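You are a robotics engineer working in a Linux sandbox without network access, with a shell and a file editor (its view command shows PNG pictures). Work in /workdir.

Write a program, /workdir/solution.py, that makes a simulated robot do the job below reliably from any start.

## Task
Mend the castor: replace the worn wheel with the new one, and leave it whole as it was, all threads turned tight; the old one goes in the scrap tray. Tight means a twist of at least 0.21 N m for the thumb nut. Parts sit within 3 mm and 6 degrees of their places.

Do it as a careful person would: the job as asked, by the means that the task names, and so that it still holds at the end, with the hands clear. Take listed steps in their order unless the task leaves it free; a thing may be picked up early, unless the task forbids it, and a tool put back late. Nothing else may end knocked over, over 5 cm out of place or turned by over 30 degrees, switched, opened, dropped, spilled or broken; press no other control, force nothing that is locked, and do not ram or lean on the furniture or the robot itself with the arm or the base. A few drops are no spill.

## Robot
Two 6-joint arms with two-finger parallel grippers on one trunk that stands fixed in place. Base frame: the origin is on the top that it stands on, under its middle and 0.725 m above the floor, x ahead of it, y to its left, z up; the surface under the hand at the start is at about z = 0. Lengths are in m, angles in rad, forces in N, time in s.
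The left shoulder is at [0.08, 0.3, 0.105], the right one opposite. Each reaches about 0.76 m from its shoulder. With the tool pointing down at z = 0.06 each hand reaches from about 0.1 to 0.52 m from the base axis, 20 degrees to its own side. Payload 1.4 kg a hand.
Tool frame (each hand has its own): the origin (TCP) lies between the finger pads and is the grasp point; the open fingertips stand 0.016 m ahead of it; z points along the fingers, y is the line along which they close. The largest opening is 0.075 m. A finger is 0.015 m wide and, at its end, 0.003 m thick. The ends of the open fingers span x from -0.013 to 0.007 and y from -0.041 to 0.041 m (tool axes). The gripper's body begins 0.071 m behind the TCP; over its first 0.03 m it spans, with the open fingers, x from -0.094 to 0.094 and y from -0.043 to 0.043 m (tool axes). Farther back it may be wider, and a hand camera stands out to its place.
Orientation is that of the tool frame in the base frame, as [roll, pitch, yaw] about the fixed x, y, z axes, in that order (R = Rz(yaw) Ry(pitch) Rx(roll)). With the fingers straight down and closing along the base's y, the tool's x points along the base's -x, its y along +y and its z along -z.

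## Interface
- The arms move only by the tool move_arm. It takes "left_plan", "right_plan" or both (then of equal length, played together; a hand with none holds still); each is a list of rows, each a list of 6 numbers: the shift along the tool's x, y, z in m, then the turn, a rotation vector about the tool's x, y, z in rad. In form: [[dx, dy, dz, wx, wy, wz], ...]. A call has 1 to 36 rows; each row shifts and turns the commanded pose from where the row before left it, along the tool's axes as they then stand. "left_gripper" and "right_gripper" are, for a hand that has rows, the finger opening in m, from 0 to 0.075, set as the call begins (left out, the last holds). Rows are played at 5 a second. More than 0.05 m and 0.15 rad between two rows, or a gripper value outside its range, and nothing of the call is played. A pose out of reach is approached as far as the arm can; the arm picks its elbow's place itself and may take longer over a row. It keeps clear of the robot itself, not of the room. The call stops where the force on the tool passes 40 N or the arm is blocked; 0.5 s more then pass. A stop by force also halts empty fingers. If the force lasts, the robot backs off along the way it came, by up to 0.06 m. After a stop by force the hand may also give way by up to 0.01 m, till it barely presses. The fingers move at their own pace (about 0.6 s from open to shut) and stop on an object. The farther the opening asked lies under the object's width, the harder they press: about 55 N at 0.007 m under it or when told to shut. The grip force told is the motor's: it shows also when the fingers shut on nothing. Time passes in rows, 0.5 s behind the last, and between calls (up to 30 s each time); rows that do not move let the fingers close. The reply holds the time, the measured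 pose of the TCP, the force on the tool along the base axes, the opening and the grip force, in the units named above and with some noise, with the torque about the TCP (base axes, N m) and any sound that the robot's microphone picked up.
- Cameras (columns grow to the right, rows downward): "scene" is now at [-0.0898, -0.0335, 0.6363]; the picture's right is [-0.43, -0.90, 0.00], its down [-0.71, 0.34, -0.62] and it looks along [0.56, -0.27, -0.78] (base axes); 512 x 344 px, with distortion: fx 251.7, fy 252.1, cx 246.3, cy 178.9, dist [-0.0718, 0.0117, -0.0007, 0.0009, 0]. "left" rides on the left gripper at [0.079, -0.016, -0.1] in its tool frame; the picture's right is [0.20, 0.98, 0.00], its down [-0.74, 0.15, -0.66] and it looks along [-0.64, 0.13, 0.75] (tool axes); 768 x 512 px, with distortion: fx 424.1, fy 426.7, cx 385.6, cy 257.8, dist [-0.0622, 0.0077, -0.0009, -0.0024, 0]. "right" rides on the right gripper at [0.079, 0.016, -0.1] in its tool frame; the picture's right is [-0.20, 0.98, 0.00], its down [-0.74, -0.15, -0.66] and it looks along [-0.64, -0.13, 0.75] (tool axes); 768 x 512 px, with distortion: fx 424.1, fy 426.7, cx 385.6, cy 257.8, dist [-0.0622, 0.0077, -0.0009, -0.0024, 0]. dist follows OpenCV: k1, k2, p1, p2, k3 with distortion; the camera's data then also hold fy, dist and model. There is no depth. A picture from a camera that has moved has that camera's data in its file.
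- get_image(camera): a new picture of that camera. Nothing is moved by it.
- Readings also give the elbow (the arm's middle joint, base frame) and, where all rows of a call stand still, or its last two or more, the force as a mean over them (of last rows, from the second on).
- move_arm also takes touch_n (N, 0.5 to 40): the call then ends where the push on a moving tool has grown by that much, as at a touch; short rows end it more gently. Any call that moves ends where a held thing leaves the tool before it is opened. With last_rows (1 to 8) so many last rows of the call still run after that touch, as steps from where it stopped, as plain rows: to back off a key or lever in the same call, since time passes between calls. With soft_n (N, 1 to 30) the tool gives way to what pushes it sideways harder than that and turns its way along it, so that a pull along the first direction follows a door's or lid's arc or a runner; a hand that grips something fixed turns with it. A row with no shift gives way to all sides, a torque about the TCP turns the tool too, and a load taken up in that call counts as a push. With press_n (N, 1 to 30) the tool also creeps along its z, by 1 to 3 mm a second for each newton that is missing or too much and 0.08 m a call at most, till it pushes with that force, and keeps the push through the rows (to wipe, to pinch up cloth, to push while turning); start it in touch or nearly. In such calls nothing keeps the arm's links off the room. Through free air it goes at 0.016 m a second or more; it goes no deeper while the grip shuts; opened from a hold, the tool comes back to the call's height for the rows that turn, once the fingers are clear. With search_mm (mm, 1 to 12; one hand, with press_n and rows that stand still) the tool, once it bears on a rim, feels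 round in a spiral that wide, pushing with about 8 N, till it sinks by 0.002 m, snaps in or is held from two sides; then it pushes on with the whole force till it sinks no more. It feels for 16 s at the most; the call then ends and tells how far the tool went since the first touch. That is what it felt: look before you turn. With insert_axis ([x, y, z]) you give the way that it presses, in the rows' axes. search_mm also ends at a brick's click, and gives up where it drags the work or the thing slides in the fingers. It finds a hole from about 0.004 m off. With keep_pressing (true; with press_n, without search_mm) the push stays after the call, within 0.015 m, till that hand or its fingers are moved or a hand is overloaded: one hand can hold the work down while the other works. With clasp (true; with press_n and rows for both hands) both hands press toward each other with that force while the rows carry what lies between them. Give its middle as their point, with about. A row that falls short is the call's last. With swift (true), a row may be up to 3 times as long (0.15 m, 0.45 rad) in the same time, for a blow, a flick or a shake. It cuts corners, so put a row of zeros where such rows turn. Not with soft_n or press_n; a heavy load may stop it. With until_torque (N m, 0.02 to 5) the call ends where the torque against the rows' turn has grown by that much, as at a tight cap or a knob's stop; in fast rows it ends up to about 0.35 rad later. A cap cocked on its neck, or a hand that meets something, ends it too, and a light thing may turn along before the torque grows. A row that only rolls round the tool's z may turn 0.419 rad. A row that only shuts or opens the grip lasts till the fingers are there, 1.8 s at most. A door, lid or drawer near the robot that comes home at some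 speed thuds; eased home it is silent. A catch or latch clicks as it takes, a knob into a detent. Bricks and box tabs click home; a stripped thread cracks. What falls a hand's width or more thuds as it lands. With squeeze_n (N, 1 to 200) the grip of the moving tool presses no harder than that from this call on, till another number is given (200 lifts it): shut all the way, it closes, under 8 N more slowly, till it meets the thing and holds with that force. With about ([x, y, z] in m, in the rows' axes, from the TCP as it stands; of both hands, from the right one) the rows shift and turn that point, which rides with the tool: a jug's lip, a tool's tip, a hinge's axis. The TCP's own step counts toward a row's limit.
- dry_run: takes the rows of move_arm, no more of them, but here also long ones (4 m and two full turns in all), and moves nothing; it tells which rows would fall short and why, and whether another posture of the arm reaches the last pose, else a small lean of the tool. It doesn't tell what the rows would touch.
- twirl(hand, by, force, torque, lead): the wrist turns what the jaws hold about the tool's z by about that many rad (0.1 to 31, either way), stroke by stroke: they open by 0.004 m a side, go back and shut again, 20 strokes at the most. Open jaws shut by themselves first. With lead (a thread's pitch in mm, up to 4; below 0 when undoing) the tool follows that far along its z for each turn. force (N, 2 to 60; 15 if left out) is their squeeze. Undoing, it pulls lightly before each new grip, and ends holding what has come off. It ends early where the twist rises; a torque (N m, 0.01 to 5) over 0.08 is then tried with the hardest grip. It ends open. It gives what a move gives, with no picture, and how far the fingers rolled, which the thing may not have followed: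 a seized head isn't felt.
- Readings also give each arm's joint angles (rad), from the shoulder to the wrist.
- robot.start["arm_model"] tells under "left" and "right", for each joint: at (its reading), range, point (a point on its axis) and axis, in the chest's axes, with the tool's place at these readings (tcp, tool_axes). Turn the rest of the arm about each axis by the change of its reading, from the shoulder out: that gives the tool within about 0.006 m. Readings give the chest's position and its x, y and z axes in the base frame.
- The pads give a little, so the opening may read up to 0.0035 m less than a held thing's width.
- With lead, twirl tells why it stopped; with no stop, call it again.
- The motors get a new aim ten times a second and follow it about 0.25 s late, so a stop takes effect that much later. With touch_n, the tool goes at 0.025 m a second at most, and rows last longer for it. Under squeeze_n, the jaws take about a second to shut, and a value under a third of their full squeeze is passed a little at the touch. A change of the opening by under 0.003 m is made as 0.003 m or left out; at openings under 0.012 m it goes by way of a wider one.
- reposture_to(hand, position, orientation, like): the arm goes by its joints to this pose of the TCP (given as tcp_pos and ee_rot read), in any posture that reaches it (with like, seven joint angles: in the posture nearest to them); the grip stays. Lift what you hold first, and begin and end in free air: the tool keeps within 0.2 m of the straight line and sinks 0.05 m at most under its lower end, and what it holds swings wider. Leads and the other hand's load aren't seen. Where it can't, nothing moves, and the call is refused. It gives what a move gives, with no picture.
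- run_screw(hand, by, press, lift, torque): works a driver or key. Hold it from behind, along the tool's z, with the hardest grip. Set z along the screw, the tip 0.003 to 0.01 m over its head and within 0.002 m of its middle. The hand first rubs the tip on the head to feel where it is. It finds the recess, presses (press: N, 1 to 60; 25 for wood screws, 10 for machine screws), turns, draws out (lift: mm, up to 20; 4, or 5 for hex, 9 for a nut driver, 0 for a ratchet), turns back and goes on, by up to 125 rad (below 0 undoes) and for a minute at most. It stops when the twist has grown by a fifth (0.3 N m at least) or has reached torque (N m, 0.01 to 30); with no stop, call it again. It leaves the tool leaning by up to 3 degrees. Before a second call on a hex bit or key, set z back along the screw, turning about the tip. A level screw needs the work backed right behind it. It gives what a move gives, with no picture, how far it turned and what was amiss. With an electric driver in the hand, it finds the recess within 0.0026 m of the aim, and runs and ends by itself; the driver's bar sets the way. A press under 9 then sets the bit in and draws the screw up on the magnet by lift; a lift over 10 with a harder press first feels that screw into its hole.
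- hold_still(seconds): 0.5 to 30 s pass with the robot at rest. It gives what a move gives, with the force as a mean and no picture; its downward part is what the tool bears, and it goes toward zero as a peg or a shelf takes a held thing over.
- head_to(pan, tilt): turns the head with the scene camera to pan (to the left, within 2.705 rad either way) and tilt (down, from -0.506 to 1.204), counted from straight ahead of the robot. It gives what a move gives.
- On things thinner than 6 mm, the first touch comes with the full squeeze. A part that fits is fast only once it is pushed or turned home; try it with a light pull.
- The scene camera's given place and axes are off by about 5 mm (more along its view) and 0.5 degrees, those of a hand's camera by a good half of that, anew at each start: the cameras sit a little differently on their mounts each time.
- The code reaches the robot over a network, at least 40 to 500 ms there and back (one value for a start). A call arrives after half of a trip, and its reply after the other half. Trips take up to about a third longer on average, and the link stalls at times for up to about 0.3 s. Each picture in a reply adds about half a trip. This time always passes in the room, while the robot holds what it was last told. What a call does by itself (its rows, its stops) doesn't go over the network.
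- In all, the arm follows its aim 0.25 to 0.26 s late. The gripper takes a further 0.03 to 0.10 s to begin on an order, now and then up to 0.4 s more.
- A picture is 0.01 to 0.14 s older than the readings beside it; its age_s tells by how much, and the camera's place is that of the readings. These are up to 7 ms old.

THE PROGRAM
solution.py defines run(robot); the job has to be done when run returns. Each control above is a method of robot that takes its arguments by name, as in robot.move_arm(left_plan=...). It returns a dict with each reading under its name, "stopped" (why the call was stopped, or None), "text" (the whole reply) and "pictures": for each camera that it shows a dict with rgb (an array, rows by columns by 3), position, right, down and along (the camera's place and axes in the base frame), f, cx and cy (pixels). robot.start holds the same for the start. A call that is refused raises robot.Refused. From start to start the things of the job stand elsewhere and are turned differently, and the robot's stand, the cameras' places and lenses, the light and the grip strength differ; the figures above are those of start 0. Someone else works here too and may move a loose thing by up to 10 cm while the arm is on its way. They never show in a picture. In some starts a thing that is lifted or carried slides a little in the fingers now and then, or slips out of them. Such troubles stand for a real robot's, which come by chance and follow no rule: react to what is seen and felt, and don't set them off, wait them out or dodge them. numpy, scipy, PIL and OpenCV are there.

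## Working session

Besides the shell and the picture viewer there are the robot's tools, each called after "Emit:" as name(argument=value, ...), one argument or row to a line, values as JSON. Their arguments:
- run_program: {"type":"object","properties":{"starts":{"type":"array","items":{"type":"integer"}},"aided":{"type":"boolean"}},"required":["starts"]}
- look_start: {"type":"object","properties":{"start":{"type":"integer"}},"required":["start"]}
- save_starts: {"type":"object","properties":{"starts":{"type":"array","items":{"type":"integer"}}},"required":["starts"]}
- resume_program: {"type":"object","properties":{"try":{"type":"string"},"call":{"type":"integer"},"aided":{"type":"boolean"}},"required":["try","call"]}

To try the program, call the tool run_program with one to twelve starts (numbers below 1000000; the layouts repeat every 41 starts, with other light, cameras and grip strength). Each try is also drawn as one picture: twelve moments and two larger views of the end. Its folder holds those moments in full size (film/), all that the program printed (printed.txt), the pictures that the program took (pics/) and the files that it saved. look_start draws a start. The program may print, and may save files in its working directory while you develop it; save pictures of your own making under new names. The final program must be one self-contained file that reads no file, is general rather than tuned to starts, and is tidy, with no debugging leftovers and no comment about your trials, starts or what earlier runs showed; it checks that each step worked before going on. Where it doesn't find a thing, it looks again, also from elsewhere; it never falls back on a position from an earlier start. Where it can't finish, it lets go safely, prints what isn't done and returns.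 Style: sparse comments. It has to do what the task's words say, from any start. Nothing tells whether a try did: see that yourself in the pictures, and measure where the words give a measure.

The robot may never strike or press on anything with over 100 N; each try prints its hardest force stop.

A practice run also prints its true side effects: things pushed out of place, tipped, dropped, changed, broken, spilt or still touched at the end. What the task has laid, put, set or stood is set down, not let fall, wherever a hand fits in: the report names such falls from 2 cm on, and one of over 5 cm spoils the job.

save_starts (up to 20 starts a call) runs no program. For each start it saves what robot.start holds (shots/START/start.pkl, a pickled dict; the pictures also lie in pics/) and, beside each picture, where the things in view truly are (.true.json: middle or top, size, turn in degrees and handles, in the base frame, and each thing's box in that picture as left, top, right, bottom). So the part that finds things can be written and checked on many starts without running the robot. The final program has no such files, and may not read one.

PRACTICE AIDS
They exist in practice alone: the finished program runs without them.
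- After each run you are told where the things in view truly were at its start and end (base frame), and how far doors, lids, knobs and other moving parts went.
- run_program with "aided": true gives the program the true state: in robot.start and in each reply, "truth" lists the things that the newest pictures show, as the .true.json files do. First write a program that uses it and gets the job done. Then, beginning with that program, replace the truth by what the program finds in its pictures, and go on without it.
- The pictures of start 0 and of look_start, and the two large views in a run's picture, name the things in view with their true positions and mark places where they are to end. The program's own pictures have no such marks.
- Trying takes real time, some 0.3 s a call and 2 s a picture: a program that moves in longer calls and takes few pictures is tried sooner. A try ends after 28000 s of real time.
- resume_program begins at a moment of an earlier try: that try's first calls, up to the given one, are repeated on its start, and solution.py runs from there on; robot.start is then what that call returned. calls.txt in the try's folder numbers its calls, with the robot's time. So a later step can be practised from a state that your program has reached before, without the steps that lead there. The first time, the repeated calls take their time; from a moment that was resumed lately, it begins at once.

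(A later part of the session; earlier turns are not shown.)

Emit:
run_program(
  starts=[246,234,137,134,157,151,169,187,65,133],
  aided=true,
)

```text
start 246: the program ran to its end; ended at 57 s after 34 calls; force stops 0; side effects: none; picture: runs/069_start246/film.png
truly, at the start (base frame, m): new wheel middle [0.308, 0.042, 0.031], turned 170.0 degrees; side plate middle [0.3, -0.159, 0.099], turned -90.0 degrees; thumb nut middle [0.3, -0.203, 0.111], turned -90.0 degrees; thumb nut middle [0.3, -0.115, 0.111], turned -90.0 degrees; yellow axle cap middle [0.3, -0.115, 0.126], turned -90.0 degrees; worn wheel middle [0.3, -0.115, 0.059], turned -90.0 degrees; castor fork in its holder middle [0.3, -0.178, 0.068], turned -90.0 degrees; scrap tray middle [0.31, -0.45, 0.023], turned -90.0 degrees; repair board middle [0.32, -0.115, 0.005], turned -90.0 degrees; castor leaflet middle [0.572, -0.118, 0.133], turned -93.0 degrees; yut throwing stick middle [0.43, 0.582, 0.046], turned -90.0 degrees; yut throwing stick middle [0.43, 0.614, 0.046], turned -90.0 degrees; game tray middle [0.43, 0.63, 0.05], turned -180.0 degrees; new year envelope middle [0.65, 0.65, 0.036], its own corners [[0.597, 0.564, 0.035], [0.687, 0.556, 0.035], [0.703, 0.736, 0.035], [0.613, 0.744, 0.035]], 100% lying open
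truly, at the end (base frame, m): new wheel middle [0.308, 0.042, 0.031], turned 170.0 degrees; side plate middle [0.3, -0.159, 0.099], turned -90.0 degrees; thumb nut middle [0.3, -0.203, 0.111], turned -90.0 degrees; thumb nut middle [0.3, -0.115, 0.111], turned -90.0 degrees; yellow axle cap middle [0.3, -0.115, 0.126], turned -90.0 degrees; worn wheel middle [0.3, -0.115, 0.059], turned -90.0 degrees; scrap tray top [0.31, -0.45, 0.013], turned -90.0 degrees; scrap tray middle [0.31, -0.45, 0.023], turned -90.0 degrees; castor fork in its holder middle [0.3, -0.178, 0.068], turned -90.0 degrees; repair board middle [0.32, -0.115, 0.005], turned -90.0 degrees; yut throwing stick middle [0.43, 0.614, 0.046], turned -90.0 degrees; ginger sweet carton back flap middle [0.365, -0.745, 0.215], turned to 106.0 degrees (shut 0.0, open 108.0); game tray middle [0.43, 0.63, 0.05], turned -180.0 degrees; yut throwing stick middle [0.43, 0.646, 0.046], turned -90.0 degrees; yut throwing stick middle [0.43, 0.678, 0.046], turned -90.0 degrees; castor leaflet middle [0.572, -0.118, 0.133], turned -93.0 degrees
truly, parts that move: ginger sweet carton back flap turns from 0 (shut) to 108 (open) degrees: 106 at the start, 106 to 106 on the way, 106 at the end
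@ tray [   9.5 -334.     8.6] new [  7.6 157.6   7.4] t 57.0

start 234: the program ran to its end; ended at 71 s after 34 calls; force stops 0; side effects: none; picture: runs/069_start234/film.png
truly, at the start (base frame, m): new wheel middle [0.273, 0.437, 0.031], turned -21.0 degrees; side plate middle [0.3, -0.059, 0.099], turned -90.0 degrees; thumb nut middle [0.3, -0.103, 0.111], turned -90.0 degrees; thumb nut middle [0.3, -0.015, 0.111], turned -90.0 degrees; yellow axle cap middle [0.3, -0.015, 0.126], turned -90.0 degrees; worn wheel middle [0.3, -0.015, 0.059], turned -90.0 degrees; scrap tray top [0.31, -0.35, 0.013], turned -90.0 degrees; scrap tray middle [0.31, -0.35, 0.023], turned -90.0 degrees; castor fork in its holder middle [0.3, -0.078, 0.068], turned -90.0 degrees; repair board middle [0.32, -0.015, 0.005], turned -90.0 degrees; castor leaflet middle [0.609, 0.036, 0.133], turned -95.0 degrees; yut throwing stick middle [0.43, 0.682, 0.046], turned -90.0 degrees; yut throwing stick middle [0.43, 0.714, 0.046], turned -90.0 degrees; game tray middle [0.43, 0.73, 0.05], turned -180.0 degrees
truly, at the end (base frame, m): new wheel middle [0.273, 0.437, 0.031], turned -21.0 degrees; side plate middle [0.3, -0.059, 0.099], turned -90.0 degrees; thumb nut middle [0.3, -0.103, 0.111], turned -90.0 degrees; thumb nut middle [0.3, -0.015, 0.111], turned -90.0 degrees; yellow axle cap middle [0.3, -0.015, 0.126], turned -90.0 degrees; worn wheel middle [0.3, -0.015, 0.059], turned -90.0 degrees; scrap tray top [0.31, -0.35, 0.013], turned -90.0 degrees; scrap tray middle [0.31, -0.35, 0.023], turned -90.0 degrees; castor fork in its holder middle [0.3, -0.078, 0.068], turned -90.0 degrees; ginger sweet carton back flap middle [0.365, -0.645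, 0.215], turned to 106.0 degrees (shut 0.0, open 108.0); repair board middle [0.32, -0.015, 0.005], turned -90.0 degrees; yut throwing stick middle [0.43, 0.682, 0.046], turned -90.0 degrees; yut throwing stick middle [0.43, 0.714, 0.046], turned -90.0 degrees
truly, parts that move: ginger sweet carton left flap turns from 0 (shut) to 108 (open) degrees: 100 at the start, 100 to 100 on the way, 100 at the end; ginger sweet carton back flap turns from 0 (shut) to 108 (open) degrees: 106 at the start, 106 to 106 on the way, 106 at the end
@ tray [   9.1 -336.4    8.6] new [-33.6 449.2   6.3] t 70.6

start 137: the program ran to its end; ended at 77 s after 34 calls; force stops 0; side effects: none; picture: runs/069_start137/film.png
truly, at the start (base frame, m): new wheel middle [0.198, 0.448, 0.031], turned -26.0 degrees; side plate middle [0.25, -0.009, 0.099], turned -90.0 degrees; thumb nut middle [0.25, -0.053, 0.111], turned -90.0 degrees; thumb nut middle [0.25, 0.035, 0.111], turned -90.0 degrees; yellow axle cap middle [0.25, 0.035, 0.126], turned -90.0 degrees; worn wheel middle [0.25, 0.035, 0.059], turned -90.0 degrees; scrap tray top [0.26, -0.3, 0.013], turned -90.0 degrees; scrap tray middle [0.26, -0.3, 0.023], turned -90.0 degrees; castor leaflet middle [0.524, -0.067, 0.133], turned -93.0 degrees; castor fork in its holder middle [0.25, -0.028, 0.068], turned -90.0 degrees; repair board middle [0.27, 0.035, 0.005], turned -90.0 degrees; yut throwing stick middle [0.38, 0.732, 0.046], turned -90.0 degrees
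truly, at the end (base frame, m): new wheel middle [0.198, 0.448, 0.031], turned -26.0 degrees; side plate middle [0.25, -0.009, 0.099], turned -90.0 degrees; thumb nut middle [0.25, -0.053, 0.111], turned -90.0 degrees; thumb nut middle [0.25, 0.035, 0.111], turned -90.0 degrees; yellow axle cap middle [0.25, 0.035, 0.126], turned -90.0 degrees; worn wheel middle [0.25, 0.035, 0.059], turned -90.0 degrees; scrap tray top [0.26, -0.3, 0.013], turned -90.0 degrees; scrap tray middle [0.26, -0.3, 0.023], turned -90.0 degrees; castor fork in its holder middle [0.25, -0.028, 0.068], turned -90.0 degrees; ginger sweet carton back flap middle [0.315, -0.595, 0.215], turned to 106.0 degrees (shut 0.0, open 108.0); repair board middle [0.27, 0.035, 0.005], turned -90.0 degrees; castor leaflet middle [0.524, -0.067, 0.133], turned -93.0 degrees; yut throwing stick middle [0.38, 0.732, 0.046], turned -90.0 degrees; ginger sweet carton middle [0.315, -0.73, 0.125], turned 0.0 degrees
truly, parts that move: ginger sweet carton back flap turns from 0 (shut) to 108 (open) degrees: 106 at the start, 106 to 106 on the way, 106 at the end
@ tray [   8.7 -334.8    8.6] new [-57.6 415.9   8.8] t 76.5

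start 134: the program ran to its end; ended at 70 s after 34 calls; force stops 0; side effects: none; picture: runs/069_start134/film.png
truly, at the start (base frame, m): new wheel middle [0.209, 0.449, 0.031], turned -84.0 degrees; side plate middle [0.3, 0.041, 0.099], turned -90.0 degrees; thumb nut middle [0.3, -0.003, 0.111], turned -90.0 degrees; thumb nut middle [0.3, 0.085, 0.111], turned -90.0 degrees; yellow axle cap middle [0.3, 0.085, 0.126], turned -90.0 degrees; worn wheel middle [0.3, 0.085, 0.059], turned -90.0 degrees; scrap tray top [0.31, -0.25, 0.013], turned -90.0 degrees; scrap tray middle [0.31, -0.25, 0.023], turned -90.0 degrees; repair board middle [0.32, 0.085, 0.005], turned -90.0 degrees; castor fork in its holder middle [0.3, 0.022, 0.068], turned -90.0 degrees; castor leaflet middle [0.59, -0.027, 0.133], turned -85.0 degrees; mackerel tin middle [0.67, -0.65, 0.115], turned -10.0 degrees
truly, at the end (base frame, m): new wheel middle [0.209, 0.449, 0.031], turned -84.0 degrees; side plate middle [0.3, 0.041, 0.099], turned -90.0 degrees; thumb nut middle [0.3, -0.003, 0.111], turned -90.0 degrees; thumb nut middle [0.3, 0.085, 0.111], turned -90.0 degrees; yellow axle cap middle [0.3, 0.085, 0.126], turned -90.0 degrees; worn wheel middle [0.3, 0.085, 0.059], turned -90.0 degrees; scrap tray top [0.31, -0.25, 0.013], turned -90.0 degrees; scrap tray middle [0.31, -0.25, 0.023], turned -90.0 degrees; castor fork in its holder middle [0.3, 0.022, 0.068], turned -90.0 degrees; repair board middle [0.32, 0.085, 0.005], turned -90.0 degrees; castor leaflet middle [0.59, -0.027, 0.133], turned -85.0 degrees; ginger sweet carton middle [0.365, -0.68, 0.125], turned 0.0 degrees
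truly, parts that move: ginger sweet carton back flap turns from 0 (shut) to 108 (open) degrees: 106 at the start, 106 to 106 on the way, 106 at the end; ginger sweet carton right flap turns from 0 (shut) to 108 (open) degrees: 98 at the start, 98 to 98 on the way, 98 at the end
@ tray [   5.8 -335.9    8.6] new [-92.2 361.9   8.5] t 69.3

start 157: the program ran to its end; ended at 57 s after 33 calls; force stops 0; side effects: none; picture: runs/069_start157/film.png
truly, at the start (base frame, m): new wheel middle [0.252, 0.369, 0.031], turned -132.0 degrees; side plate middle [0.25, -0.109, 0.099], turned -90.0 degrees; thumb nut middle [0.25, -0.153, 0.111], turned -90.0 degrees; thumb nut middle [0.25, -0.065, 0.111], turned -90.0 degrees; yellow axle cap middle [0.25, -0.065, 0.126], turned -90.0 degrees; worn wheel middle [0.25, -0.065, 0.059], turned -90.0 degrees; scrap tray top [0.26, -0.4, 0.013], turned -90.0 degrees; scrap tray middle [0.26, -0.4, 0.023], turned -90.0 degrees; castor fork in its holder middle [0.25, -0.128, 0.068], turned -90.0 degrees; castor leaflet middle [0.531, -0.096, 0.133], turned -86.0 degrees; repair board middle [0.27, -0.065, 0.005], turned -90.0 degrees; yut throwing stick middle [0.38, 0.632, 0.046], turned -90.0 degrees; yut throwing stick middle [0.38, 0.664, 0.046], turned -90.0 degrees; game tray middle [0.38, 0.68, 0.05], turned -180.0 degrees; yut throwing stick middle [0.38, 0.696, 0.046], turned -90.0 degrees; yut throwing stick middle [0.38, 0.728, 0.046], turned -90.0 degrees
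truly, at the end (base frame, m): new wheel middle [0.252, 0.369, 0.031], turned -132.0 degrees; side plate middle [0.25, -0.109, 0.099], turned -90.0 degrees; thumb nut middle [0.25, -0.153, 0.111], turned -90.0 degrees; thumb nut middle [0.25, -0.065, 0.111], turned -90.0 degrees; yellow axle cap middle [0.25, -0.065, 0.126], turned -90.0 degrees; worn wheel middle [0.25, -0.065, 0.059], turned -90.0 degrees; scrap tray top [0.26, -0.4, 0.013], turned -90.0 degrees; scrap tray middle [0.26, -0.4, 0.023], turned -90.0 degrees; castor fork in its holder middle [0.25, -0.128, 0.068], turned -90.0 degrees; ginger sweet carton back flap middle [0.315, -0.695, 0.215], turned to 106.0 degrees (shut 0.0, open 108.0); yut throwing stick middle [0.38, 0.632, 0.046], turned -90.0 degrees; repair board middle [0.27, -0.065, 0.005], turned -90.0 degrees; yut throwing stick middle [0.38, 0.664, 0.046], turned -90.0 degrees; game tray middle [0.38, 0.68, 0.05], turned -180.0 degrees; yut throwing stick middle [0.38, 0.696, 0.046], turned -90.0 degrees; yut throwing stick middle [0.38, 0.728, 0.046], turned -90.0 degrees
truly, parts that move: ginger sweet carton back flap turns from 0 (shut) to 108 (open) degrees: 106 at the start, 106 to 106 on the way, 106 at the end
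@ tray [   5.  -333.5    8.6] new [  3.4 435.8   7.8] t 56.5

start 151: the program ran to its end; ended at 72 s after 34 calls; force stops 0; side effects: none; picture: runs/069_start151/film.png
truly, at the start (base frame, m): new wheel middle [0.281, 0.351, 0.031], turned 159.0 degrees; side plate middle [0.3, 0.041, 0.099], turned -90.0 degrees; thumb nut middle [0.3, -0.003, 0.111], turned -90.0 degrees; thumb nut middle [0.3, 0.085, 0.111], turned -90.0 degrees; yellow axle cap middle [0.3, 0.085, 0.126], turned -90.0 degrees; worn wheel middle [0.3, 0.085, 0.059], turned -90.0 degrees; scrap tray top [0.31, -0.25, 0.013], turned -90.0 degrees; scrap tray middle [0.31, -0.25, 0.023], turned -90.0 degrees; castor leaflet middle [0.565, 0.192, 0.133], turned -94.0 degrees; repair board middle [0.32, 0.085, 0.005], turned -90.0 degrees; castor fork in its holder middle [0.3, 0.022, 0.068], turned -90.0 degrees; ginger sweet carton middle [0.365, -0.68, 0.125], turned 0.0 degrees; mackerel tin middle [0.67, -0.65, 0.115], turned -10.0 degrees
truly, at the end (base frame, m): new wheel middle [0.281, 0.351, 0.031], turned 159.0 degrees; side plate middle [0.3, 0.041, 0.099], turned -90.0 degrees; thumb nut middle [0.3, -0.003, 0.111], turned -90.0 degrees; thumb nut middle [0.3, 0.085, 0.111], turned -90.0 degrees; yellow axle cap middle [0.3, 0.085, 0.126], turned -90.0 degrees; worn wheel middle [0.3, 0.085, 0.059], turned -90.0 degrees; scrap tray top [0.31, -0.25, 0.013], turned -90.0 degrees; scrap tray middle [0.31, -0.25, 0.023], turned -90.0 degrees; repair board middle [0.32, 0.085, 0.005], turned -90.0 degrees; castor fork in its holder middle [0.3, 0.022, 0.068], turned -90.0 degrees; castor leaflet middle [0.565, 0.192, 0.133], turned -94.0 degrees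; ginger sweet carton middle [0.365, -0.68, 0.125], turned 0.0 degrees
truly, parts that move: ginger sweet carton back flap turns from 0 (shut) to 108 (open) degrees: 106 at the start, 106 to 106 on the way, 106 at the end; ginger sweet carton right flap turns from 0 (shut) to 108 (open) degrees: 98 at the start, 98 to 98 on the way, 98 at the end
@ tray [   6.7 -338.     8.6] new [-18.4 265.1  10. ] t 70.8

start 169: the program ran to its end; ended at 67 s after 34 calls; force stops 0; side effects: none; picture: runs/069_start169/film.png
truly, at the start (base frame, m): new wheel middle [0.302, 0.513, 0.031], turned 99.0 degrees; side plate middle [0.3, 0.041, 0.099], turned -90.0 degrees; thumb nut middle [0.3, -0.003, 0.111], turned -90.0 degrees; thumb nut middle [0.3, 0.085, 0.111], turned -90.0 degrees; yellow axle cap middle [0.3, 0.085, 0.126], turned -90.0 degrees; worn wheel middle [0.3, 0.085, 0.059], turned -90.0 degrees; scrap tray top [0.31, -0.25, 0.013], turned -90.0 degrees; scrap tray middle [0.31, -0.25, 0.023], turned -90.0 degrees; castor leaflet middle [0.574, 0.189, 0.133], turned -85.0 degrees; repair board middle [0.32, 0.085, 0.005], turned -90.0 degrees; castor fork in its holder middle [0.3, 0.022, 0.068], turned -90.0 degrees; mackerel tin middle [0.67, -0.65, 0.115], turned -10.0 degrees
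truly, at the end (base frame, m): new wheel middle [0.302, 0.513, 0.031], turned 99.0 degrees; side plate middle [0.3, 0.041, 0.099], turned -90.0 degrees; thumb nut middle [0.3, -0.003, 0.111], turned -90.0 degrees; thumb nut middle [0.3, 0.085, 0.111], turned -90.0 degrees; yellow axle cap middle [0.3, 0.085, 0.126], turned -90.0 degrees; worn wheel middle [0.3, 0.085, 0.059], turned -90.0 degrees; scrap tray top [0.31, -0.25, 0.013], turned -90.0 degrees; scrap tray middle [0.31, -0.25, 0.023], turned -90.0 degrees; castor fork in its holder middle [0.3, 0.022, 0.068], turned -90.0 degrees; repair board middle [0.32, 0.085, 0.005], turned -90.0 degrees; castor leaflet middle [0.574, 0.189, 0.133], turned -85.0 degrees; ginger sweet carton middle [0.365, -0.68, 0.125], turned 0.0 degrees
truly, parts that move: ginger sweet carton back flap turns from 0 (shut) to 108 (open) degrees: 106 at the start, 106 to 106 on the way, 106 at the end; ginger sweet carton right flap turns from 0 (shut) to 108 (open) degrees: 98 at the start, 98 to 98 on the way, 98 at the end
@ tray [   4.2 -336.     8.6] new [  1.6 427.3   9.2] t 67.1

start 187: the program ran to its end; ended at 69 s after 34 calls; force stops 0; side effects: none; picture: runs/069_start187/film.png
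truly, at the start (base frame, m): new wheel middle [0.246, 0.391, 0.031], turned -125.0 degrees; side plate middle [0.3, -0.059, 0.099], turned -90.0 degrees; thumb nut middle [0.3, -0.103, 0.111], turned -90.0 degrees; thumb nut middle [0.3, -0.015, 0.111], turned -90.0 degrees; yellow axle cap middle [0.3, -0.015, 0.126], turned -90.0 degrees; worn wheel middle [0.3, -0.015, 0.059], turned -90.0 degrees; scrap tray top [0.31, -0.35, 0.013], turned -90.0 degrees; scrap tray middle [0.31, -0.35, 0.023], turned -90.0 degrees; castor fork in its holder middle [0.3, -0.078, 0.068], turned -90.0 degrees; castor leaflet middle [0.587, 0.078, 0.133], turned -93.0 degrees; repair board middle [0.32, -0.015, 0.005], turned -90.0 degrees; ginger sweet carton back flap middle [0.365, -0.645, 0.215], turned to 106.0 degrees (shut 0.0, open 108.0); yut throwing stick middle [0.43, 0.682, 0.046], turned -90.0 degrees; yut throwing stick middle [0.43, 0.714, 0.046], turned -90.0 degrees; game tray middle [0.43, 0.73, 0.05], turned -180.0 degrees
truly, at the end (base frame, m): new wheel middle [0.246, 0.391, 0.031], turned -125.0 degrees; side plate middle [0.3, -0.059, 0.099], turned -90.0 degrees; thumb nut middle [0.3, -0.103, 0.111], turned -90.0 degrees; thumb nut middle [0.3, -0.015, 0.111], turned -90.0 degrees; yellow axle cap middle [0.3, -0.015, 0.126], turned -90.0 degrees; worn wheel middle [0.3, -0.015, 0.059], turned -90.0 degrees; scrap tray top [0.31, -0.35, 0.013], turned -90.0 degrees; scrap tray middle [0.31, -0.35, 0.023], turned -90.0 degrees; castor fork in its holder middle [0.3, -0.078, 0.068], turned -90.0 degrees; ginger sweet carton back flap middle [0.365, -0.645, 0.215], turned to 106.0 degrees (shut 0.0, open 108.0); repair board middle [0.32, -0.015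, 0.005], turned -90.0 degrees; yut throwing stick middle [0.43, 0.682, 0.046], turned -90.0 degrees; yut throwing stick middle [0.43, 0.714, 0.046], turned -90.0 degrees
truly, parts that move: ginger sweet carton back flap turns from 0 (shut) to 108 (open) degrees: 106 at the start, 106 to 106 on the way, 106 at the end; ginger sweet carton left flap turns from 0 (shut) to 108 (open) degrees: 100 at the start, 100 to 100 on the way, 100 at the end
@ tray [ -17.1 -333.6    8.6] new [-55.  403.7   6.8] t 67.8

start 65: the program ran to its end; ended at 184 s after 90 calls; force stops 0; side effects: none; picture: runs/069_start65/film.png
truly, at the start (base frame, m): new wheel middle [0.263, 0.031, 0.031], turned 98.0 degrees; side plate middle [0.3, -0.159, 0.099], turned -90.0 degrees; thumb nut middle [0.3, -0.203, 0.111], turned -90.0 degrees; thumb nut middle [0.3, -0.115, 0.111], turned -90.0 degrees; yellow axle cap middle [0.3, -0.115, 0.126], turned -90.0 degrees; worn wheel middle [0.3, -0.115, 0.059], turned -90.0 degrees; castor fork in its holder middle [0.3, -0.178, 0.068], turned -90.0 degrees; scrap tray middle [0.31, -0.45, 0.023], turned -90.0 degrees; repair board middle [0.32, -0.115, 0.005], turned -90.0 degrees; castor leaflet middle [0.608, -0.172, 0.133], turned -83.0 degrees; yut throwing stick middle [0.43, 0.582, 0.046], turned -90.0 degrees; yut throwing stick middle [0.43, 0.614, 0.046], turned -90.0 degrees; game tray middle [0.43, 0.63, 0.05], turned -180.0 degrees; yut throwing stick middle [0.43, 0.678, 0.046], turned -90.0 degrees; new year envelope middle [0.65, 0.65, 0.036], its own corners [[0.597, 0.564, 0.035], [0.687, 0.556, 0.035], [0.703, 0.736, 0.035], [0.613, 0.744, 0.035]], 100% lying open
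truly, at the end (base frame, m): new wheel middle [0.263, 0.031, 0.031], turned 98.0 degrees; white spacer middle [0.3, -0.115, 0.087], turned -90.0 degrees; side plate middle [0.3, -0.159, 0.099], turned -90.0 degrees; thumb nut middle [0.3, -0.203, 0.111], turned -90.0 degrees; thumb nut middle [0.3, -0.115, 0.111], turned -90.0 degrees; yellow axle cap middle [0.3, -0.115, 0.126], turned -90.0 degrees; worn wheel middle [0.3, -0.115, 0.059], turned -90.0 degrees; scrap tray top [0.31, -0.45, 0.013], turned -90.0 degrees; scrap tray middle [0.31, -0.45, 0.023], turned -90.0 degrees; castor fork in its holder middle [0.3, -0.178, 0.068], turned -90.0 degrees; repair board middle [0.32, -0.115, 0.005], turned -90.0 degrees; ginger sweet carton back flap middle [0.365, -0.745, 0.215], turned to 106.0 degrees (shut 0.0, open 108.0); yut throwing stick middle [0.43, 0.614, 0.046], turned -90.0 degrees; game tray middle [0.43, 0.63, 0.05], turned -180.0 degrees; yut throwing stick middle [0.43, 0.646, 0.046], turned -90.0 degrees; yut throwing stick middle [0.43, 0.678, 0.046], turned -90.0 degrees
truly, parts that move: ginger sweet carton back flap turns from 0 (shut) to 108 (open) degrees: 106 at the start, 106 to 106 on the way, 106 at the end
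@ tray [   6.  -334.1    8.6] new [-35.9 147.2   8.4] t 183.8

start 133: the program ran to its end; ended at 84 s after 34 calls; force stops 0; side effects: none; picture: runs/069_start133/film.png
truly, at the start (base frame, m): new wheel middle [0.223, 0.202, 0.031], turned -165.0 degrees; side plate middle [0.3, -0.059, 0.099], turned -90.0 degrees; thumb nut middle [0.3, -0.103, 0.111], turned -90.0 degrees; thumb nut middle [0.3, -0.015, 0.111], turned -90.0 degrees; yellow axle cap middle [0.3, -0.015, 0.126], turned -90.0 degrees; worn wheel middle [0.3, -0.015, 0.059], turned -90.0 degrees; scrap tray top [0.31, -0.35, 0.013], turned -90.0 degrees; scrap tray middle [0.31, -0.35, 0.023], turned -90.0 degrees; castor fork in its holder middle [0.3, -0.078, 0.068], turned -90.0 degrees; repair board middle [0.32, -0.015, 0.005], turned -90.0 degrees; castor leaflet middle [0.594, 0.011, 0.133], turned -97.0 degrees; ginger sweet carton back flap middle [0.365, -0.645, 0.215], turned to 106.0 degrees (shut 0.0, open 108.0); game tray middle [0.43, 0.73, 0.05], turned -180.0 degrees
truly, at the end (base frame, m): new wheel middle [0.223, 0.202, 0.031], turned -165.0 degrees; side plate middle [0.3, -0.059, 0.099], turned -90.0 degrees; thumb nut middle [0.3, -0.103, 0.111], turned -90.0 degrees; thumb nut middle [0.3, -0.015, 0.111], turned -90.0 degrees; yellow axle cap middle [0.3, -0.015, 0.126], turned -90.0 degrees; worn wheel middle [0.3, -0.015, 0.059], turned -90.0 degrees; scrap tray top [0.31, -0.35, 0.013], turned -90.0 degrees; scrap tray middle [0.31, -0.35, 0.023], turned -90.0 degrees; castor fork in its holder middle [0.3, -0.078, 0.068], turned -90.0 degrees; ginger sweet carton back flap middle [0.365, -0.645, 0.215], turned to 106.0 degrees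 (shut 0.0, open 108.0); repair board middle [0.32, -0.015, 0.005], turned -90.0 degrees; yut throwing stick middle [0.43, 0.682, 0.046], turned -90.0 degrees; yut throwing stick middle [0.43, 0.714, 0.046], turned -90.0 degrees
truly, parts that move: ginger sweet carton back flap turns from 0 (shut) to 108 (open) degrees: 106 at the start, 106 to 106 on the way, 106 at the end; ginger sweet carton left flap turns from 0 (shut) to 108 (open) degrees: 100 at the start, 100 to 100 on the way, 100 at the end
@ tray [   7.5 -334.9    8.6] new [-78.9 217.2   9.7] t 82.7
```

```bash
cd /workdir; cat /tmp/f0.txt; for s in 187 65; do echo == $s; grep -v "^ *z " runs/069_start$s/log.txt | tail -32 | cut -c1-170; ls runs/069_start$s | tr '\n' ' '; done
```

```text
065_start169/p141.pkl 0.57/44 [21.07 78.94] 0.18
058_start165/p002.pkl 0.77/38 [15.21 26.34] 0.23
058_start178/p004.pkl 0.66/33 [-244.02  555.13] 0.13
058_start165/p005.pkl 0.73/50 [13.33 14.32] 0.28
065_start169/p005.pkl 0.75/50 [13.07 14.44] 0.26
065_start167/p095.pkl 0.59/33 [-296.9   604.98] 0.20
065_start166/p000.pkl 0.45/33 [ -81.69 -140.22] 0.16
060_start222/p141.pkl 0.74/47 [23.31 -4.36] 0.18
060_start194/p011.pkl 0.48/45 [ 13.86 727.84] 0.10
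058_start157/p004.pkl 0.69/45 [ 12.16 771.75] 0.13
058_start156/p004.pkl 0.70/46 [-140.36  787.42] 0.24
059_start187/p000.pkl 0.67/54 [-20.98   4.43] 0.15
060_start198/p002.pkl 0.79/51 [15.48 25.17] 0.18
060_start204/p003.pkl 0.48/42 [-189.27  832.19] 0.28
059_start186/p008.pkl 0.60/38 [-2.24 27.54] 0.23
060_start224/p018.pkl 0.53/44 [  2.34 474.11] 0.16
065_start169/p099.pkl 0.70/56 [14.42 35.46] 0.13
065_start174/p000.pkl 0.54/48 [ 19.99 -13.01] 0.23
065_start169/p104.pkl 0.47/37 [176.52 611.79] 0.09
065_start167/p096.pkl 0.77/38 [19.46 -0.21] 0.18
058_start163/p005.pkl 0.74/47 [13.77 14.22] 0.26
065_start167/p006.pkl 0.57/37 [109.55 306.51] 0.19
060_start224/p005.pkl 0.62/41 [18.54 -0.27] 0.22
90
== 187
  search   new wheel 0.72/362 at [-50.4 412.    2.7] ax [0.02 0.01 1.  ] hd 85.2
  search   scrap tray 0.58/86 at [   7.8 -318.8    8.6] ax [0. 0. 1.] hd 179.1
L0 l t27 sc 0.81/701 inn [ -4.4 -12.5   1.1] 2.3 tcp [-46.8  12.9 215.2]
L1 l t32 sc 0.78/693 inn [ 1.4  0.6 -0.1] 0.2 tcp [-29.7  16.  196.6]
L2 l t38 sc 0.82/768 inn [ 0.  -0.3  0.6] 0.2 tcp [-30.9  14.8 198.7]
L3 l t43 sc 0.70/40 inn [-0.3 -0.6  0.2] 0.3 tcp [-77.5 398.9 179.4]
  loc   new wheel 0.92/468 at [-55.  403.7   6.8] ax [ 0.01 -0.01  1.  ] hd 85.2
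L4 r t51 sc 0.75/677 inn [-4.6  7.8  3.2] 6.3 tcp [-45.1 -64.2 222.3]
L5 r t57 sc 0.76/706 inn [-0.6 -0.9  0.3] 0.2 tcp [-35.  -67.1 198. ]
L6 r t62 sc 0.78/646 inn [ 0.8 -0.5 -0.8] 0.3 tcp [-36.1 -68.2 196.4]
L7 r t68 sc 0.78/145 inn [ 2.7 -2.1  1. ] 0.5 tcp [ -67.3 -307.8  181.7]
  loc   scrap tray 0.77/82 at [ -17.1 -333.6    8.6] ax [0. 0. 1.] hd 179.6
@ tray [ -17.1 -333.6    8.6] new [-55.  403.7   6.8] t 67.8
     truth new wheel [-54. 406.  31.] -125.0 0
calls.txt film film.png log.txt p000.pkl p001.pkl p002.pkl p003.pkl p004.pkl p005.pkl p006.pkl p007.pkl pics printed.txt solution.py == 65
L9 l t84 sc 0.84/181 inn [ 0.  -0.6  0.4] 0.4 tcp [-137.4  290.9  180.1]
  search   scrap tray 0.68/34 at [188.9  91.8   8.6] ax [0. 0. 1.] hd 89.4
L10 r t94 sc 0.98/54 inn [-0.3 -0.1 -0.6] 0.2 tcp [ 91.4  28.4 174. ]
  loc   scrap tray NOT FOUND
L11 l t103 sc 0.98/40 inn [-0.2  0.4  0.4] 0.4 tcp [-77.  422.2 179.5]
  search   scrap tray NOT FOUND
L12 l t111 sc 0.98/63 inn [-0.7 -0.7 -0.3] 0.8 tcp [-78.2 419.8 179.9]
  search   scrap tray NOT FOUND
L13 l t118 sc 0.98/53 inn [0.3 0.5 0.2] 0.2 tcp [-39.7 418.3 179.7]
  search   scrap tray NOT FOUND
L14 l t124 sc 0.80/381 inn [-1.1  0.1 -0.3] 0.4 tcp [-158.9  215.8  180.6]
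  search   scrap tray NOT FOUND
L15 l t130 sc 0.80/207 inn [0.9 0.1 0.4] 0.2 tcp [-44.4 322.6 181.3]
  search   scrap tray NOT FOUND
L16 l t135 sc 0.78/283 inn [-0.2  0.2  0.3] 0.3 tcp [-32.7 210.8 179.3]
  search   scrap tray NOT FOUND
L17 l t141 sc 0.81/199 inn [0.6 0.1 0.1] 0.3 tcp [-124.1  223.5  179.5]
  search   scrap tray NOT FOUND
L18 l t150 sc 0.77/563 inn [-1.8  0.1  0.4] 0.3 tcp [-128.3  223.2  179.4]
  search   scrap tray 0.76/40 at [-174.1 -129.2    8.6] ax [0. 0. 1.] hd 89.7
L19 r t162 sc 0.79/703 inn [0.1 0.6 0.5] 0.2 tcp [-118.7  -76.7  181. ]
  loc   scrap tray NOT FOUND
L20 r t168 sc 0.73/532 inn [-0.1  0.6 -0.4] 0.2 tcp [-158.9  -48.4  179.2]
  search   scrap tray NOT FOUND
L21 r t174 sc 0.78/730 inn [ 0.2 -0.3  0.4] 0.1 tcp [-28.7 -49.  179.6]
  search   scrap tray NOT FOUND
L22 r t178 sc 0.73/550 inn [-0.3  0.2  0.1] 0.2 tcp [ -88.8 -120.6  177.2]
  search   scrap tray 0.90/69 at [   6.7 -333.6    8.6] ax [0. 0. 1.] hd 89.8
L23 r t184 sc 0.79/97 inn [-0.5  0.6 -0.3] 0.3 tcp [ -60.8 -289.7  178.4]
  loc   scrap tray 0.88/121 at [   6.  -334.1    8.6] ax [0. 0. 1.] hd 89.5
@ tray [   6.  -334.1    8.6] new [-35.9 147.2   8.4] t 183.8
     truth new wheel [-37. 146.  31.] 98.0 0
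calls.txt film film.png log.txt p000.pkl p001.pkl p002.pkl p003.pkl p004.pkl p005.pkl p006.pkl p007.pkl p008.pkl p009.pkl p010.pkl p011.pkl p012.pkl p013.pkl p014.pkl p015.pkl p016.pkl p017.pkl p018.pkl p019.pkl p020.pkl p021.pkl p022.pkl p023.pkl pics printed.txt solution.py 
```

```bash
cd /workdir; python3 dev/w.py 069 2 0.8 - 1 069_187:7 069_65:23 069_246:7 069_137:7
```

```text
(no output)
```

View /workdir/pics/m.png

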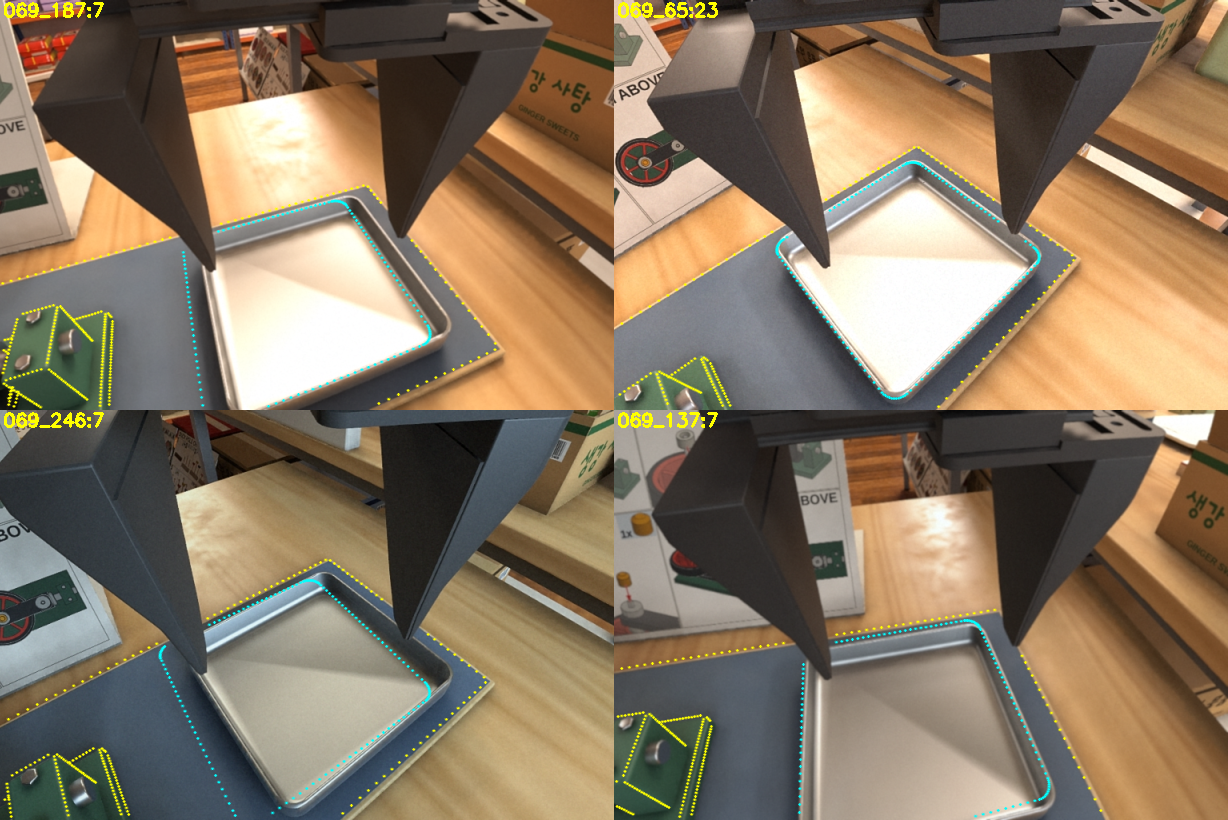

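```bash
cd /workdir; sed -n 118,383p sol/a.py
```

```text
        self.c = np.array([data['cx'], data['cy']])
        self.dist = np.array(data.get('dist', np.zeros(5)), float)
        self.image = cv2.GaussianBlur(np.sqrt(self.rgb.astype(np.float32) + 12) * 16, (0, 0), 0.8)
        self.maps = None

    def project(self, points):
        x, y = np.clip(points[..., :2] / np.maximum(points[..., 2:], 1e-3), -1.7, 1.7).T
        k1, k2, p1, p2, k3 = self.dist
        r = x * x + y * y
        g = 1 + r * (k1 + r * (k2 + r * k3))
        bent = [x * g + 2 * p1 * x * y + p2 * (r + 2 * x * x), y * g + p1 * (r + 2 * y * y) + 2 * p2 * x * y]
        return np.array(bent).T * self.f + self.c

    def ray(self, uv):
        flat = ((np.asarray(uv, float) - self.c) / self.f).reshape(1, 1, 2)
        return unit([*cv2.undistortPoints(flat, np.eye(3), self.dist).ravel(), 1])

    def shows(self, points):
        uv = self.project(points)
        return (points[..., 2] > 0.02) & ((uv > 3) & (uv < self.size - 4)).all(-1)

    def sample(self, uv):
        uv = uv.astype(np.float32)
        return cv2.remap(self.image, uv[..., 0], uv[..., 1], cv2.INTER_LINEAR,
                         borderMode=cv2.BORDER_REPLICATE)

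    def colours(self, points):
        """Red, green and blue at these points; the border's where they are out of view."""
        u, v = np.clip(self.project(points), 0, self.size - 1).astype(int).T
        return self.rgb[v, u].T.astype(float)

    def edge_maps(self):
        """How much each pixel looks like an edge, for twelve directions."""
        if self.maps is None:
            smooth = cv2.GaussianBlur(self.image, (0, 0), 0.8)
            gx, gy = cv2.Sobel(smooth, -1, 1, 0) / 8, cv2.Sobel(smooth, -1, 0, 1) / 8
            xx, xy, yy = (a.sum(2) for a in (gx * gx, gx * gy, gy * gy))
            size = np.sqrt(xx + yy)
            weight, maps = size / (size + faint(smooth)), []
            for c, s in zip(np.cos(np.arange(12) * np.pi / 12), np.sin(np.arange(12) * np.pi / 12)):
                share = (c * c * xx + 2 * c * s * xy + s * s * yy) / (size * size + 1e-6)
                maps.append(cv2.GaussianBlur((share ** 6 - 0.226) * weight, (0, 0), 1.6))
            self.maps = np.array(maps, np.float32)
        return self.maps


class Shape:
    """Samples along the edges of a rigid thing, and convex solids that hide what is behind it.

    A sample holds: place, tangent, the normals of its two faces, rounding, and for a pole its side."""

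    def __init__(self, step=2.5):
        self.step, self.edges, self.solids = step, np.zeros((0, 14)), []

    def add(self, other, shift):
        edges = other.edges.copy()
        edges[:, :3] += shift
        self.edges = np.vstack([self.edges, edges])
        self.solids += [np.c_[s[:, :3], s[:, 3] + s[:, :3] @ shift] for s in other.solids]

    def edge(self, points, tangent, n1, n2, radius=0, side=0):
        one = np.ones((len(points), 1))
        columns = [points / 1e3, unit(tangent), unit(n1), unit(n2), radius / 1e3, side]
        self.edges = np.vstack([self.edges, np.hstack([c * one for c in columns])])

    def line(self, a, b, n1=Z, n2=Z, radius=0, side=0, step=None):
        a, b = np.array(a, float), np.array(b, float)
        n = max(1, round(np.linalg.norm(b - a) / (step or self.step)))
        self.edge(a + np.outer((np.arange(n) + 0.5) / n, b - a), b - a, n1, n2, radius, side)

    def ring(self, r, z, n1=(0, 1), n2=(0, 1), at=(0, 0), radius=0, arc=(0, 2 * np.pi)):
        n = max(2, round((arc[1] - arc[0]) * max(r, 5) / self.step))
        a = arc[0] + (np.arange(n) + 0.5) / n * (arc[1] - arc[0])
        out = np.c_[np.cos(a), np.sin(a), 0 * a]
        self.edge(out * r + [*at, z], np.cross(Z, out), out * n1[0] + Z * n1[1], out * n2[0] + Z * n2[1],
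                  radius)

    def solid(self, points):
        planes = np.unique(np.round(ConvexHull(np.array(points, float)).equations, 5), axis=0)
        self.solids.append(planes * [1, 1, 1, -1e-3])

    def block(self, low, high):
        self.solid([(x, y, z) for x in (low[0], high[0]) for y in (low[1], high[1])
                    for z in (low[2], high[2])])

    def sector(self, profile, angles=np.arange(12) * np.pi / 6, at=(0, 0)):
        self.solid([(at[0] + r * np.cos(a), at[1] + r * np.sin(a), z) for a in angles for r, z in profile])

    def pole(self, r, z0, z1, at=(0, 0)):
        for side in (-1, 1):
            self.line([*at, z0], [*at, z1], X, X, r, side)
        self.sector([(r, z0), (r, z1)], at=at)

    def box(self, low, high, r):
        low, high, axes = np.array(low, float), np.array(high, float), np.eye(3)
        for a, b, c in ((0, 1, 2), (1, 2, 0), (2, 0, 1)):
            for sb, sc in ((-1, -1), (-1, 1), (1, -1), (1, 1)):
                start = np.where(axes[b] * sb + axes[c] * sc > 0, high - r, low + r)
                self.line(start, start + axes[a] * (high - low - 2 * r), axes[b] * sb, axes[c] * sc, r)
        self.block(low + 0.45 * r, high - 0.45 * r)

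    def slab(self, x, y0, y1, z0, z1, corner, r):
        """A plate with round corners and edges."""
        centres = [(x - corner, y1 - corner), (corner - x, y1 - corner),
                   (corner - x, y0 + corner), (x - corner, y0 + corner)]
        for z, n in ((z0 + r, -1), (z1 - r, 1)):
            for k, out in enumerate((X, Y, -X, -Y)):
                a, b = (np.r_[c, z] + out * (corner - r) for c in (centres[k - 1], centres[k]))
                self.line(a, b, out, n * Z, r)
                self.ring(corner - r, z, (1, 0), (0, n), centres[k], r, (k * np.pi / 2, (k + 1) * np.pi / 2))
        self.solid([(cx + (corner - r / 2) * dx, cy + (corner - r / 2) * dy, z) for cx, cy in centres
                    for dx, dy in ((1, 0), (0, 1), (-1, 0), (0, -1)) for z in (z0 + r / 2, z1 - r / 2)])

    def seen(self, T):
        """Points and tangents in the camera's frame, and weights: 0 for edges that face away or lie edge-on."""
        c, t, n1, n2, r, side = np.split(self.edges, [3, 6, 9, 12, 13], axis=1)
        eye = inv(T)[:3, 3] - c
        flat = (n1 == n2).all(1) & (side[:, 0] == 0)
        fade = np.where(flat, np.clip(((unit(eye) * n1).sum(1) - 0.1) / 0.15, 0, 1), 1)
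        eye -= (eye * t).sum(1, keepdims=True) * t
        sine = np.clip(r / np.linalg.norm(eye, axis=1, keepdims=True), 0, 0.9)
        eye, middle = unit(eye), unit(n1 + n2)
        f1, f2 = ((eye * n).sum(1, keepdims=True) > 0 for n in (n1, n2))
        out = np.cross(t, eye)
        out *= np.where(side != 0, side, np.sign((out * middle).sum(1, keepdims=True)))
        crease = f1 & f2 & (side == 0)
        points = c + r * np.where(crease, middle, out * np.sqrt(1 - sine ** 2) + eye * sine)
        weight = (f1 | f2 | (side != 0)) * np.where(crease & (r > 0), 0.15, 1)
        return apply(T, points), t @ T[:3, :3].T, weight[:, 0] * fade

    def holds(self, T, points, margin):
        local = apply(inv(T), points)
        return any((local @ planes[:, :3].T < planes[:, 3] + margin).all(1).any() for planes in self.solids)

    def hides(self, T, points, grow):
        eye = inv(T)[:3, 3]
        rays = apply(inv(T), points) - eye
        hidden = np.zeros(len(points), bool)
        for planes in self.solids:
            slope = rays @ planes[:, :3].T
            t = (planes[:, 3] + grow - planes[:, :3] @ eye) / np.where(slope == 0, 1e-12, slope)
            hidden |= np.where(slope < 0, t, 0).max(1) < np.minimum(np.where(slope >= 0, t, 1).min(1), 1)
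        return hidden


class Fit:
    """hits counts the samples that met an edge; score is their share, least its lowest in any direction."""

    def __init__(self, T, cov, hits=0.0, score=0.0, least=0.0):
        self.pose, self.cov, self.hits, self.score, self.least = T, cov, hits, score, least
        self.merit = hits * score


def visible(pic, shape, T, screens):
    points, _, weight = shape.seen(T)
    index = np.flatnonzero((weight > 0) & pic.shows(points))
    for screen, place, grow in [(shape, T, -0.0004), *screens]:
        index = index[~screen.hides(place, points[index], grow)]
    return index


def outline(pic, points, tangents):
    """Pixels, normals and foreshortening of edge samples."""
    uv = pic.project(points)
    step = pic.project(points + 1e-4 * tangents) - uv
    length = np.linalg.norm(step, axis=1) * points[:, 2] / (1e-4 * pic.f[0])
    return uv, unit(step[:, ::-1] * [-1, 1]), np.minimum(length, 1)


def nearest_edges(pic, uv, normal, spread):
    """The likeliest edge pixel along each normal, and its strength from 0 to 1."""
    reach = np.ceil(2 * spread + 0.5)
    steps = np.arange(-reach - 1.5, reach + 1.51, 0.5)
    across = uv[:, None] + steps[:, None] * normal[:, None]
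    along = (normal[:, ::-1] * [1, -1])[:, None]
    profile = np.mean([pic.sample(across + k * along) for k in (-2.4, -1.2, 0, 1.2, 2.4)], axis=0)
    slope = np.linalg.norm(profile[:, 2:] - profile[:, :-2], axis=2)
    a, b, c = slope[:, :-2], slope[:, 1:-1], slope[:, 2:]
    offset = steps[2:-2] + np.clip(0.25 * (a - c) / np.minimum(a - 2 * b + c, -1e-6), -0.5, 0.5)
    strength = np.where((b >= a) & (b > c), b * b / (b * b + faint(profile[:, 2:-2]) ** 2), 0)
    merit = strength * np.sqrt(b) * np.exp(-0.5 * (offset / (1.3 * spread)) ** 2)
    best = np.arange(len(uv)), merit.argmax(1)
    return uv + normal * offset[best][:, None], strength[best]


def refine(pic, shape, T, screens, centre, slack, prior=None, axes=None, widest=6):
    """Fit a pose to the edges. slack is the prior's spread along and about the axes, at the centre."""
    prior = T if prior is None else prior
    basis = np.kron(np.eye(2), prior[:3, :3] if axes is None else axes)
    stiffness = basis @ np.diag(1 / np.square(slack)) @ basis.T
    for stage, spread in enumerate(s for s in (6, 4, 2.5, 1.5, 1.2, 1) if s <= widest):
        if stage in (0, 2):
            index = visible(pic, shape, T, screens)
        if len(index) < 6:
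            return Fit(T, np.linalg.inv(stiffness))
        points, tangents, weight = (a[index] for a in shape.seen(T))
        uv, normal, length = outline(pic, points, tangents)
        weight = weight * length
        goal, strength = nearest_edges(pic, uv, normal, spread)
        for _ in range(3):
            c, uv = apply(T, centre), pic.project(points)
            g = np.stack([((pic.project(points + 1e-6 * e) - uv) * normal).sum(1) for e in (X, Y, Z)], 1)
            J = np.hstack([g, np.cross(points - c, g)]) / 1e-6
            miss = ((goal - uv) * normal).sum(1)
            w = weight * strength / (1 + (miss / (0.6 * spread)) ** 2) ** 2 / (0.8 * spread) ** 2
            pull = np.r_[apply(prior, centre) - c, log(prior[:3, :3] @ T[:3, :3].T)]
            H = J.T @ (J * w[:, None]) + stiffness
            change = twist(np.linalg.solve(H, J.T @ (w * miss) + stiffness @ pull), c)
            T, points = change @ T, apply(change, points)
    met = weight * strength * np.exp(-0.5 * (miss / 0.8) ** 2)
    facing = np.cos(bearing(normal.T) - np.arange(8)[:, None] * np.pi / 8) ** 8
    least = (facing @ met / (facing @ weight + 0.5)).min()
    return Fit(T, np.linalg.inv(H), met.sum(), met.sum() / (weight.sum() + 1e-6), least)


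def slide(pic, shape, T, screens, centre, reach, turns=(0,), scales=(1,), sides=1):
    """Shift, turn and scale the outline in the picture. Gives (merit, pose) for the best matches.

    The edges are sorted by direction into so many sides, of which the worst counts."""
    index = visible(pic, shape, T, screens)
    if len(index) < 12:
        return []
    points, tangents, weight = (a[index[::len(index) // 350 + 1]] for a in shape.seen(T))
    c, maps, found = apply(T, centre), pic.edge_maps(), []
    shifts = np.arange(-reach, reach + 1, 2)
    for turn in turns:
        for scale in scales:
            change = twist(np.r_[c * (1 / scale - 1), unit(c) * turn], c)
            uv, normal, length = outline(pic, apply(change, points), tangents @ change[:3, :3].T)
            bins = np.round(bearing(normal.T) * 12 / np.pi).astype(int) % 12
            merit = np.zeros((sides, len(shifts), len(shifts)), np.float32)
            for k, (u, v), w in zip(bins, np.round(uv).astype(int) - reach, weight * length):
                i, j = max(0, (1 - v) // 2), max(0, (1 - u) // 2)
                patch = maps[k, v + 2 * i:max(0, v + 2 * reach + 1):2, u + 2 * j:max(0, u + 2 * reach + 1):2]
                merit[k * sides // 12, i:i + patch.shape[0], j:j + patch.shape[1]] += w * patch
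            totals = np.bincount(bins * sides // 12, weight * length, sides) + 1
            merit = (merit / totals[:, None, None]).min(0)
            peaks = (merit == cv2.dilate(merit, np.ones((5, 5)))) & (merit > 0.6 * merit.max())
            found += [(merit[i, j], shifts[[j, i]], change) for i, j in zip(*np.nonzero(peaks))]
    best = []
    for merit, shift, change in sorted(found, key=lambda f: -f[0])[:60]:
        if len(best) < 3 and all(np.hypot(*(shift - b[1])) > 5 for b in best):
            swing = turn_between(unit(c), pic.ray(pic.project(c) + shift))
            best.append((merit, shift, pose(swing) @ change @ T))
    return [(merit, place) for merit, _, place in best]


def scan(pic, shape, T, screens, centre, axes, spans):
    """Try a grid of shifts along the axes and turns about them, each span as (step, count either way).

    Gives the best few poses."""
    index = visible(pic, shape, T, screens)
    if len(index) < 12:
        return []
    points, tangents, weight = (a[index[::len(index) // 150 + 1]] for a in shape.seen(T))
    _, normal, length = outline(pic, points, tangents)
    bins, c = np.round(bearing(normal.T) * 12 / np.pi).astype(int) % 12, apply(T, centre)
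    grid = np.meshgrid(*(step * np.arange(-count, count + 1) for step, count in spans), indexing='ij')
    moves = np.stack(grid, -1).reshape(-1, 2, 3) @ axes.T
    tried = points + moves[:, :1] + np.cross(moves[:, 1:], points - c)
    u, v = np.clip(np.round(pic.project(tried.astype(np.float32))), 0, pic.size - 1).astype(int).T
    merit = ((weight * length) @ pic.edge_maps()[bins[:, None], v, u]).reshape(grid[0].shape)
    peaks = np.flatnonzero(merit == maximum_filter(merit, 5))
    return [twist(moves[k].ravel(), c) @ T for k in peaks[np.argsort(-merit.ravel()[peaks])[:4]]]
```

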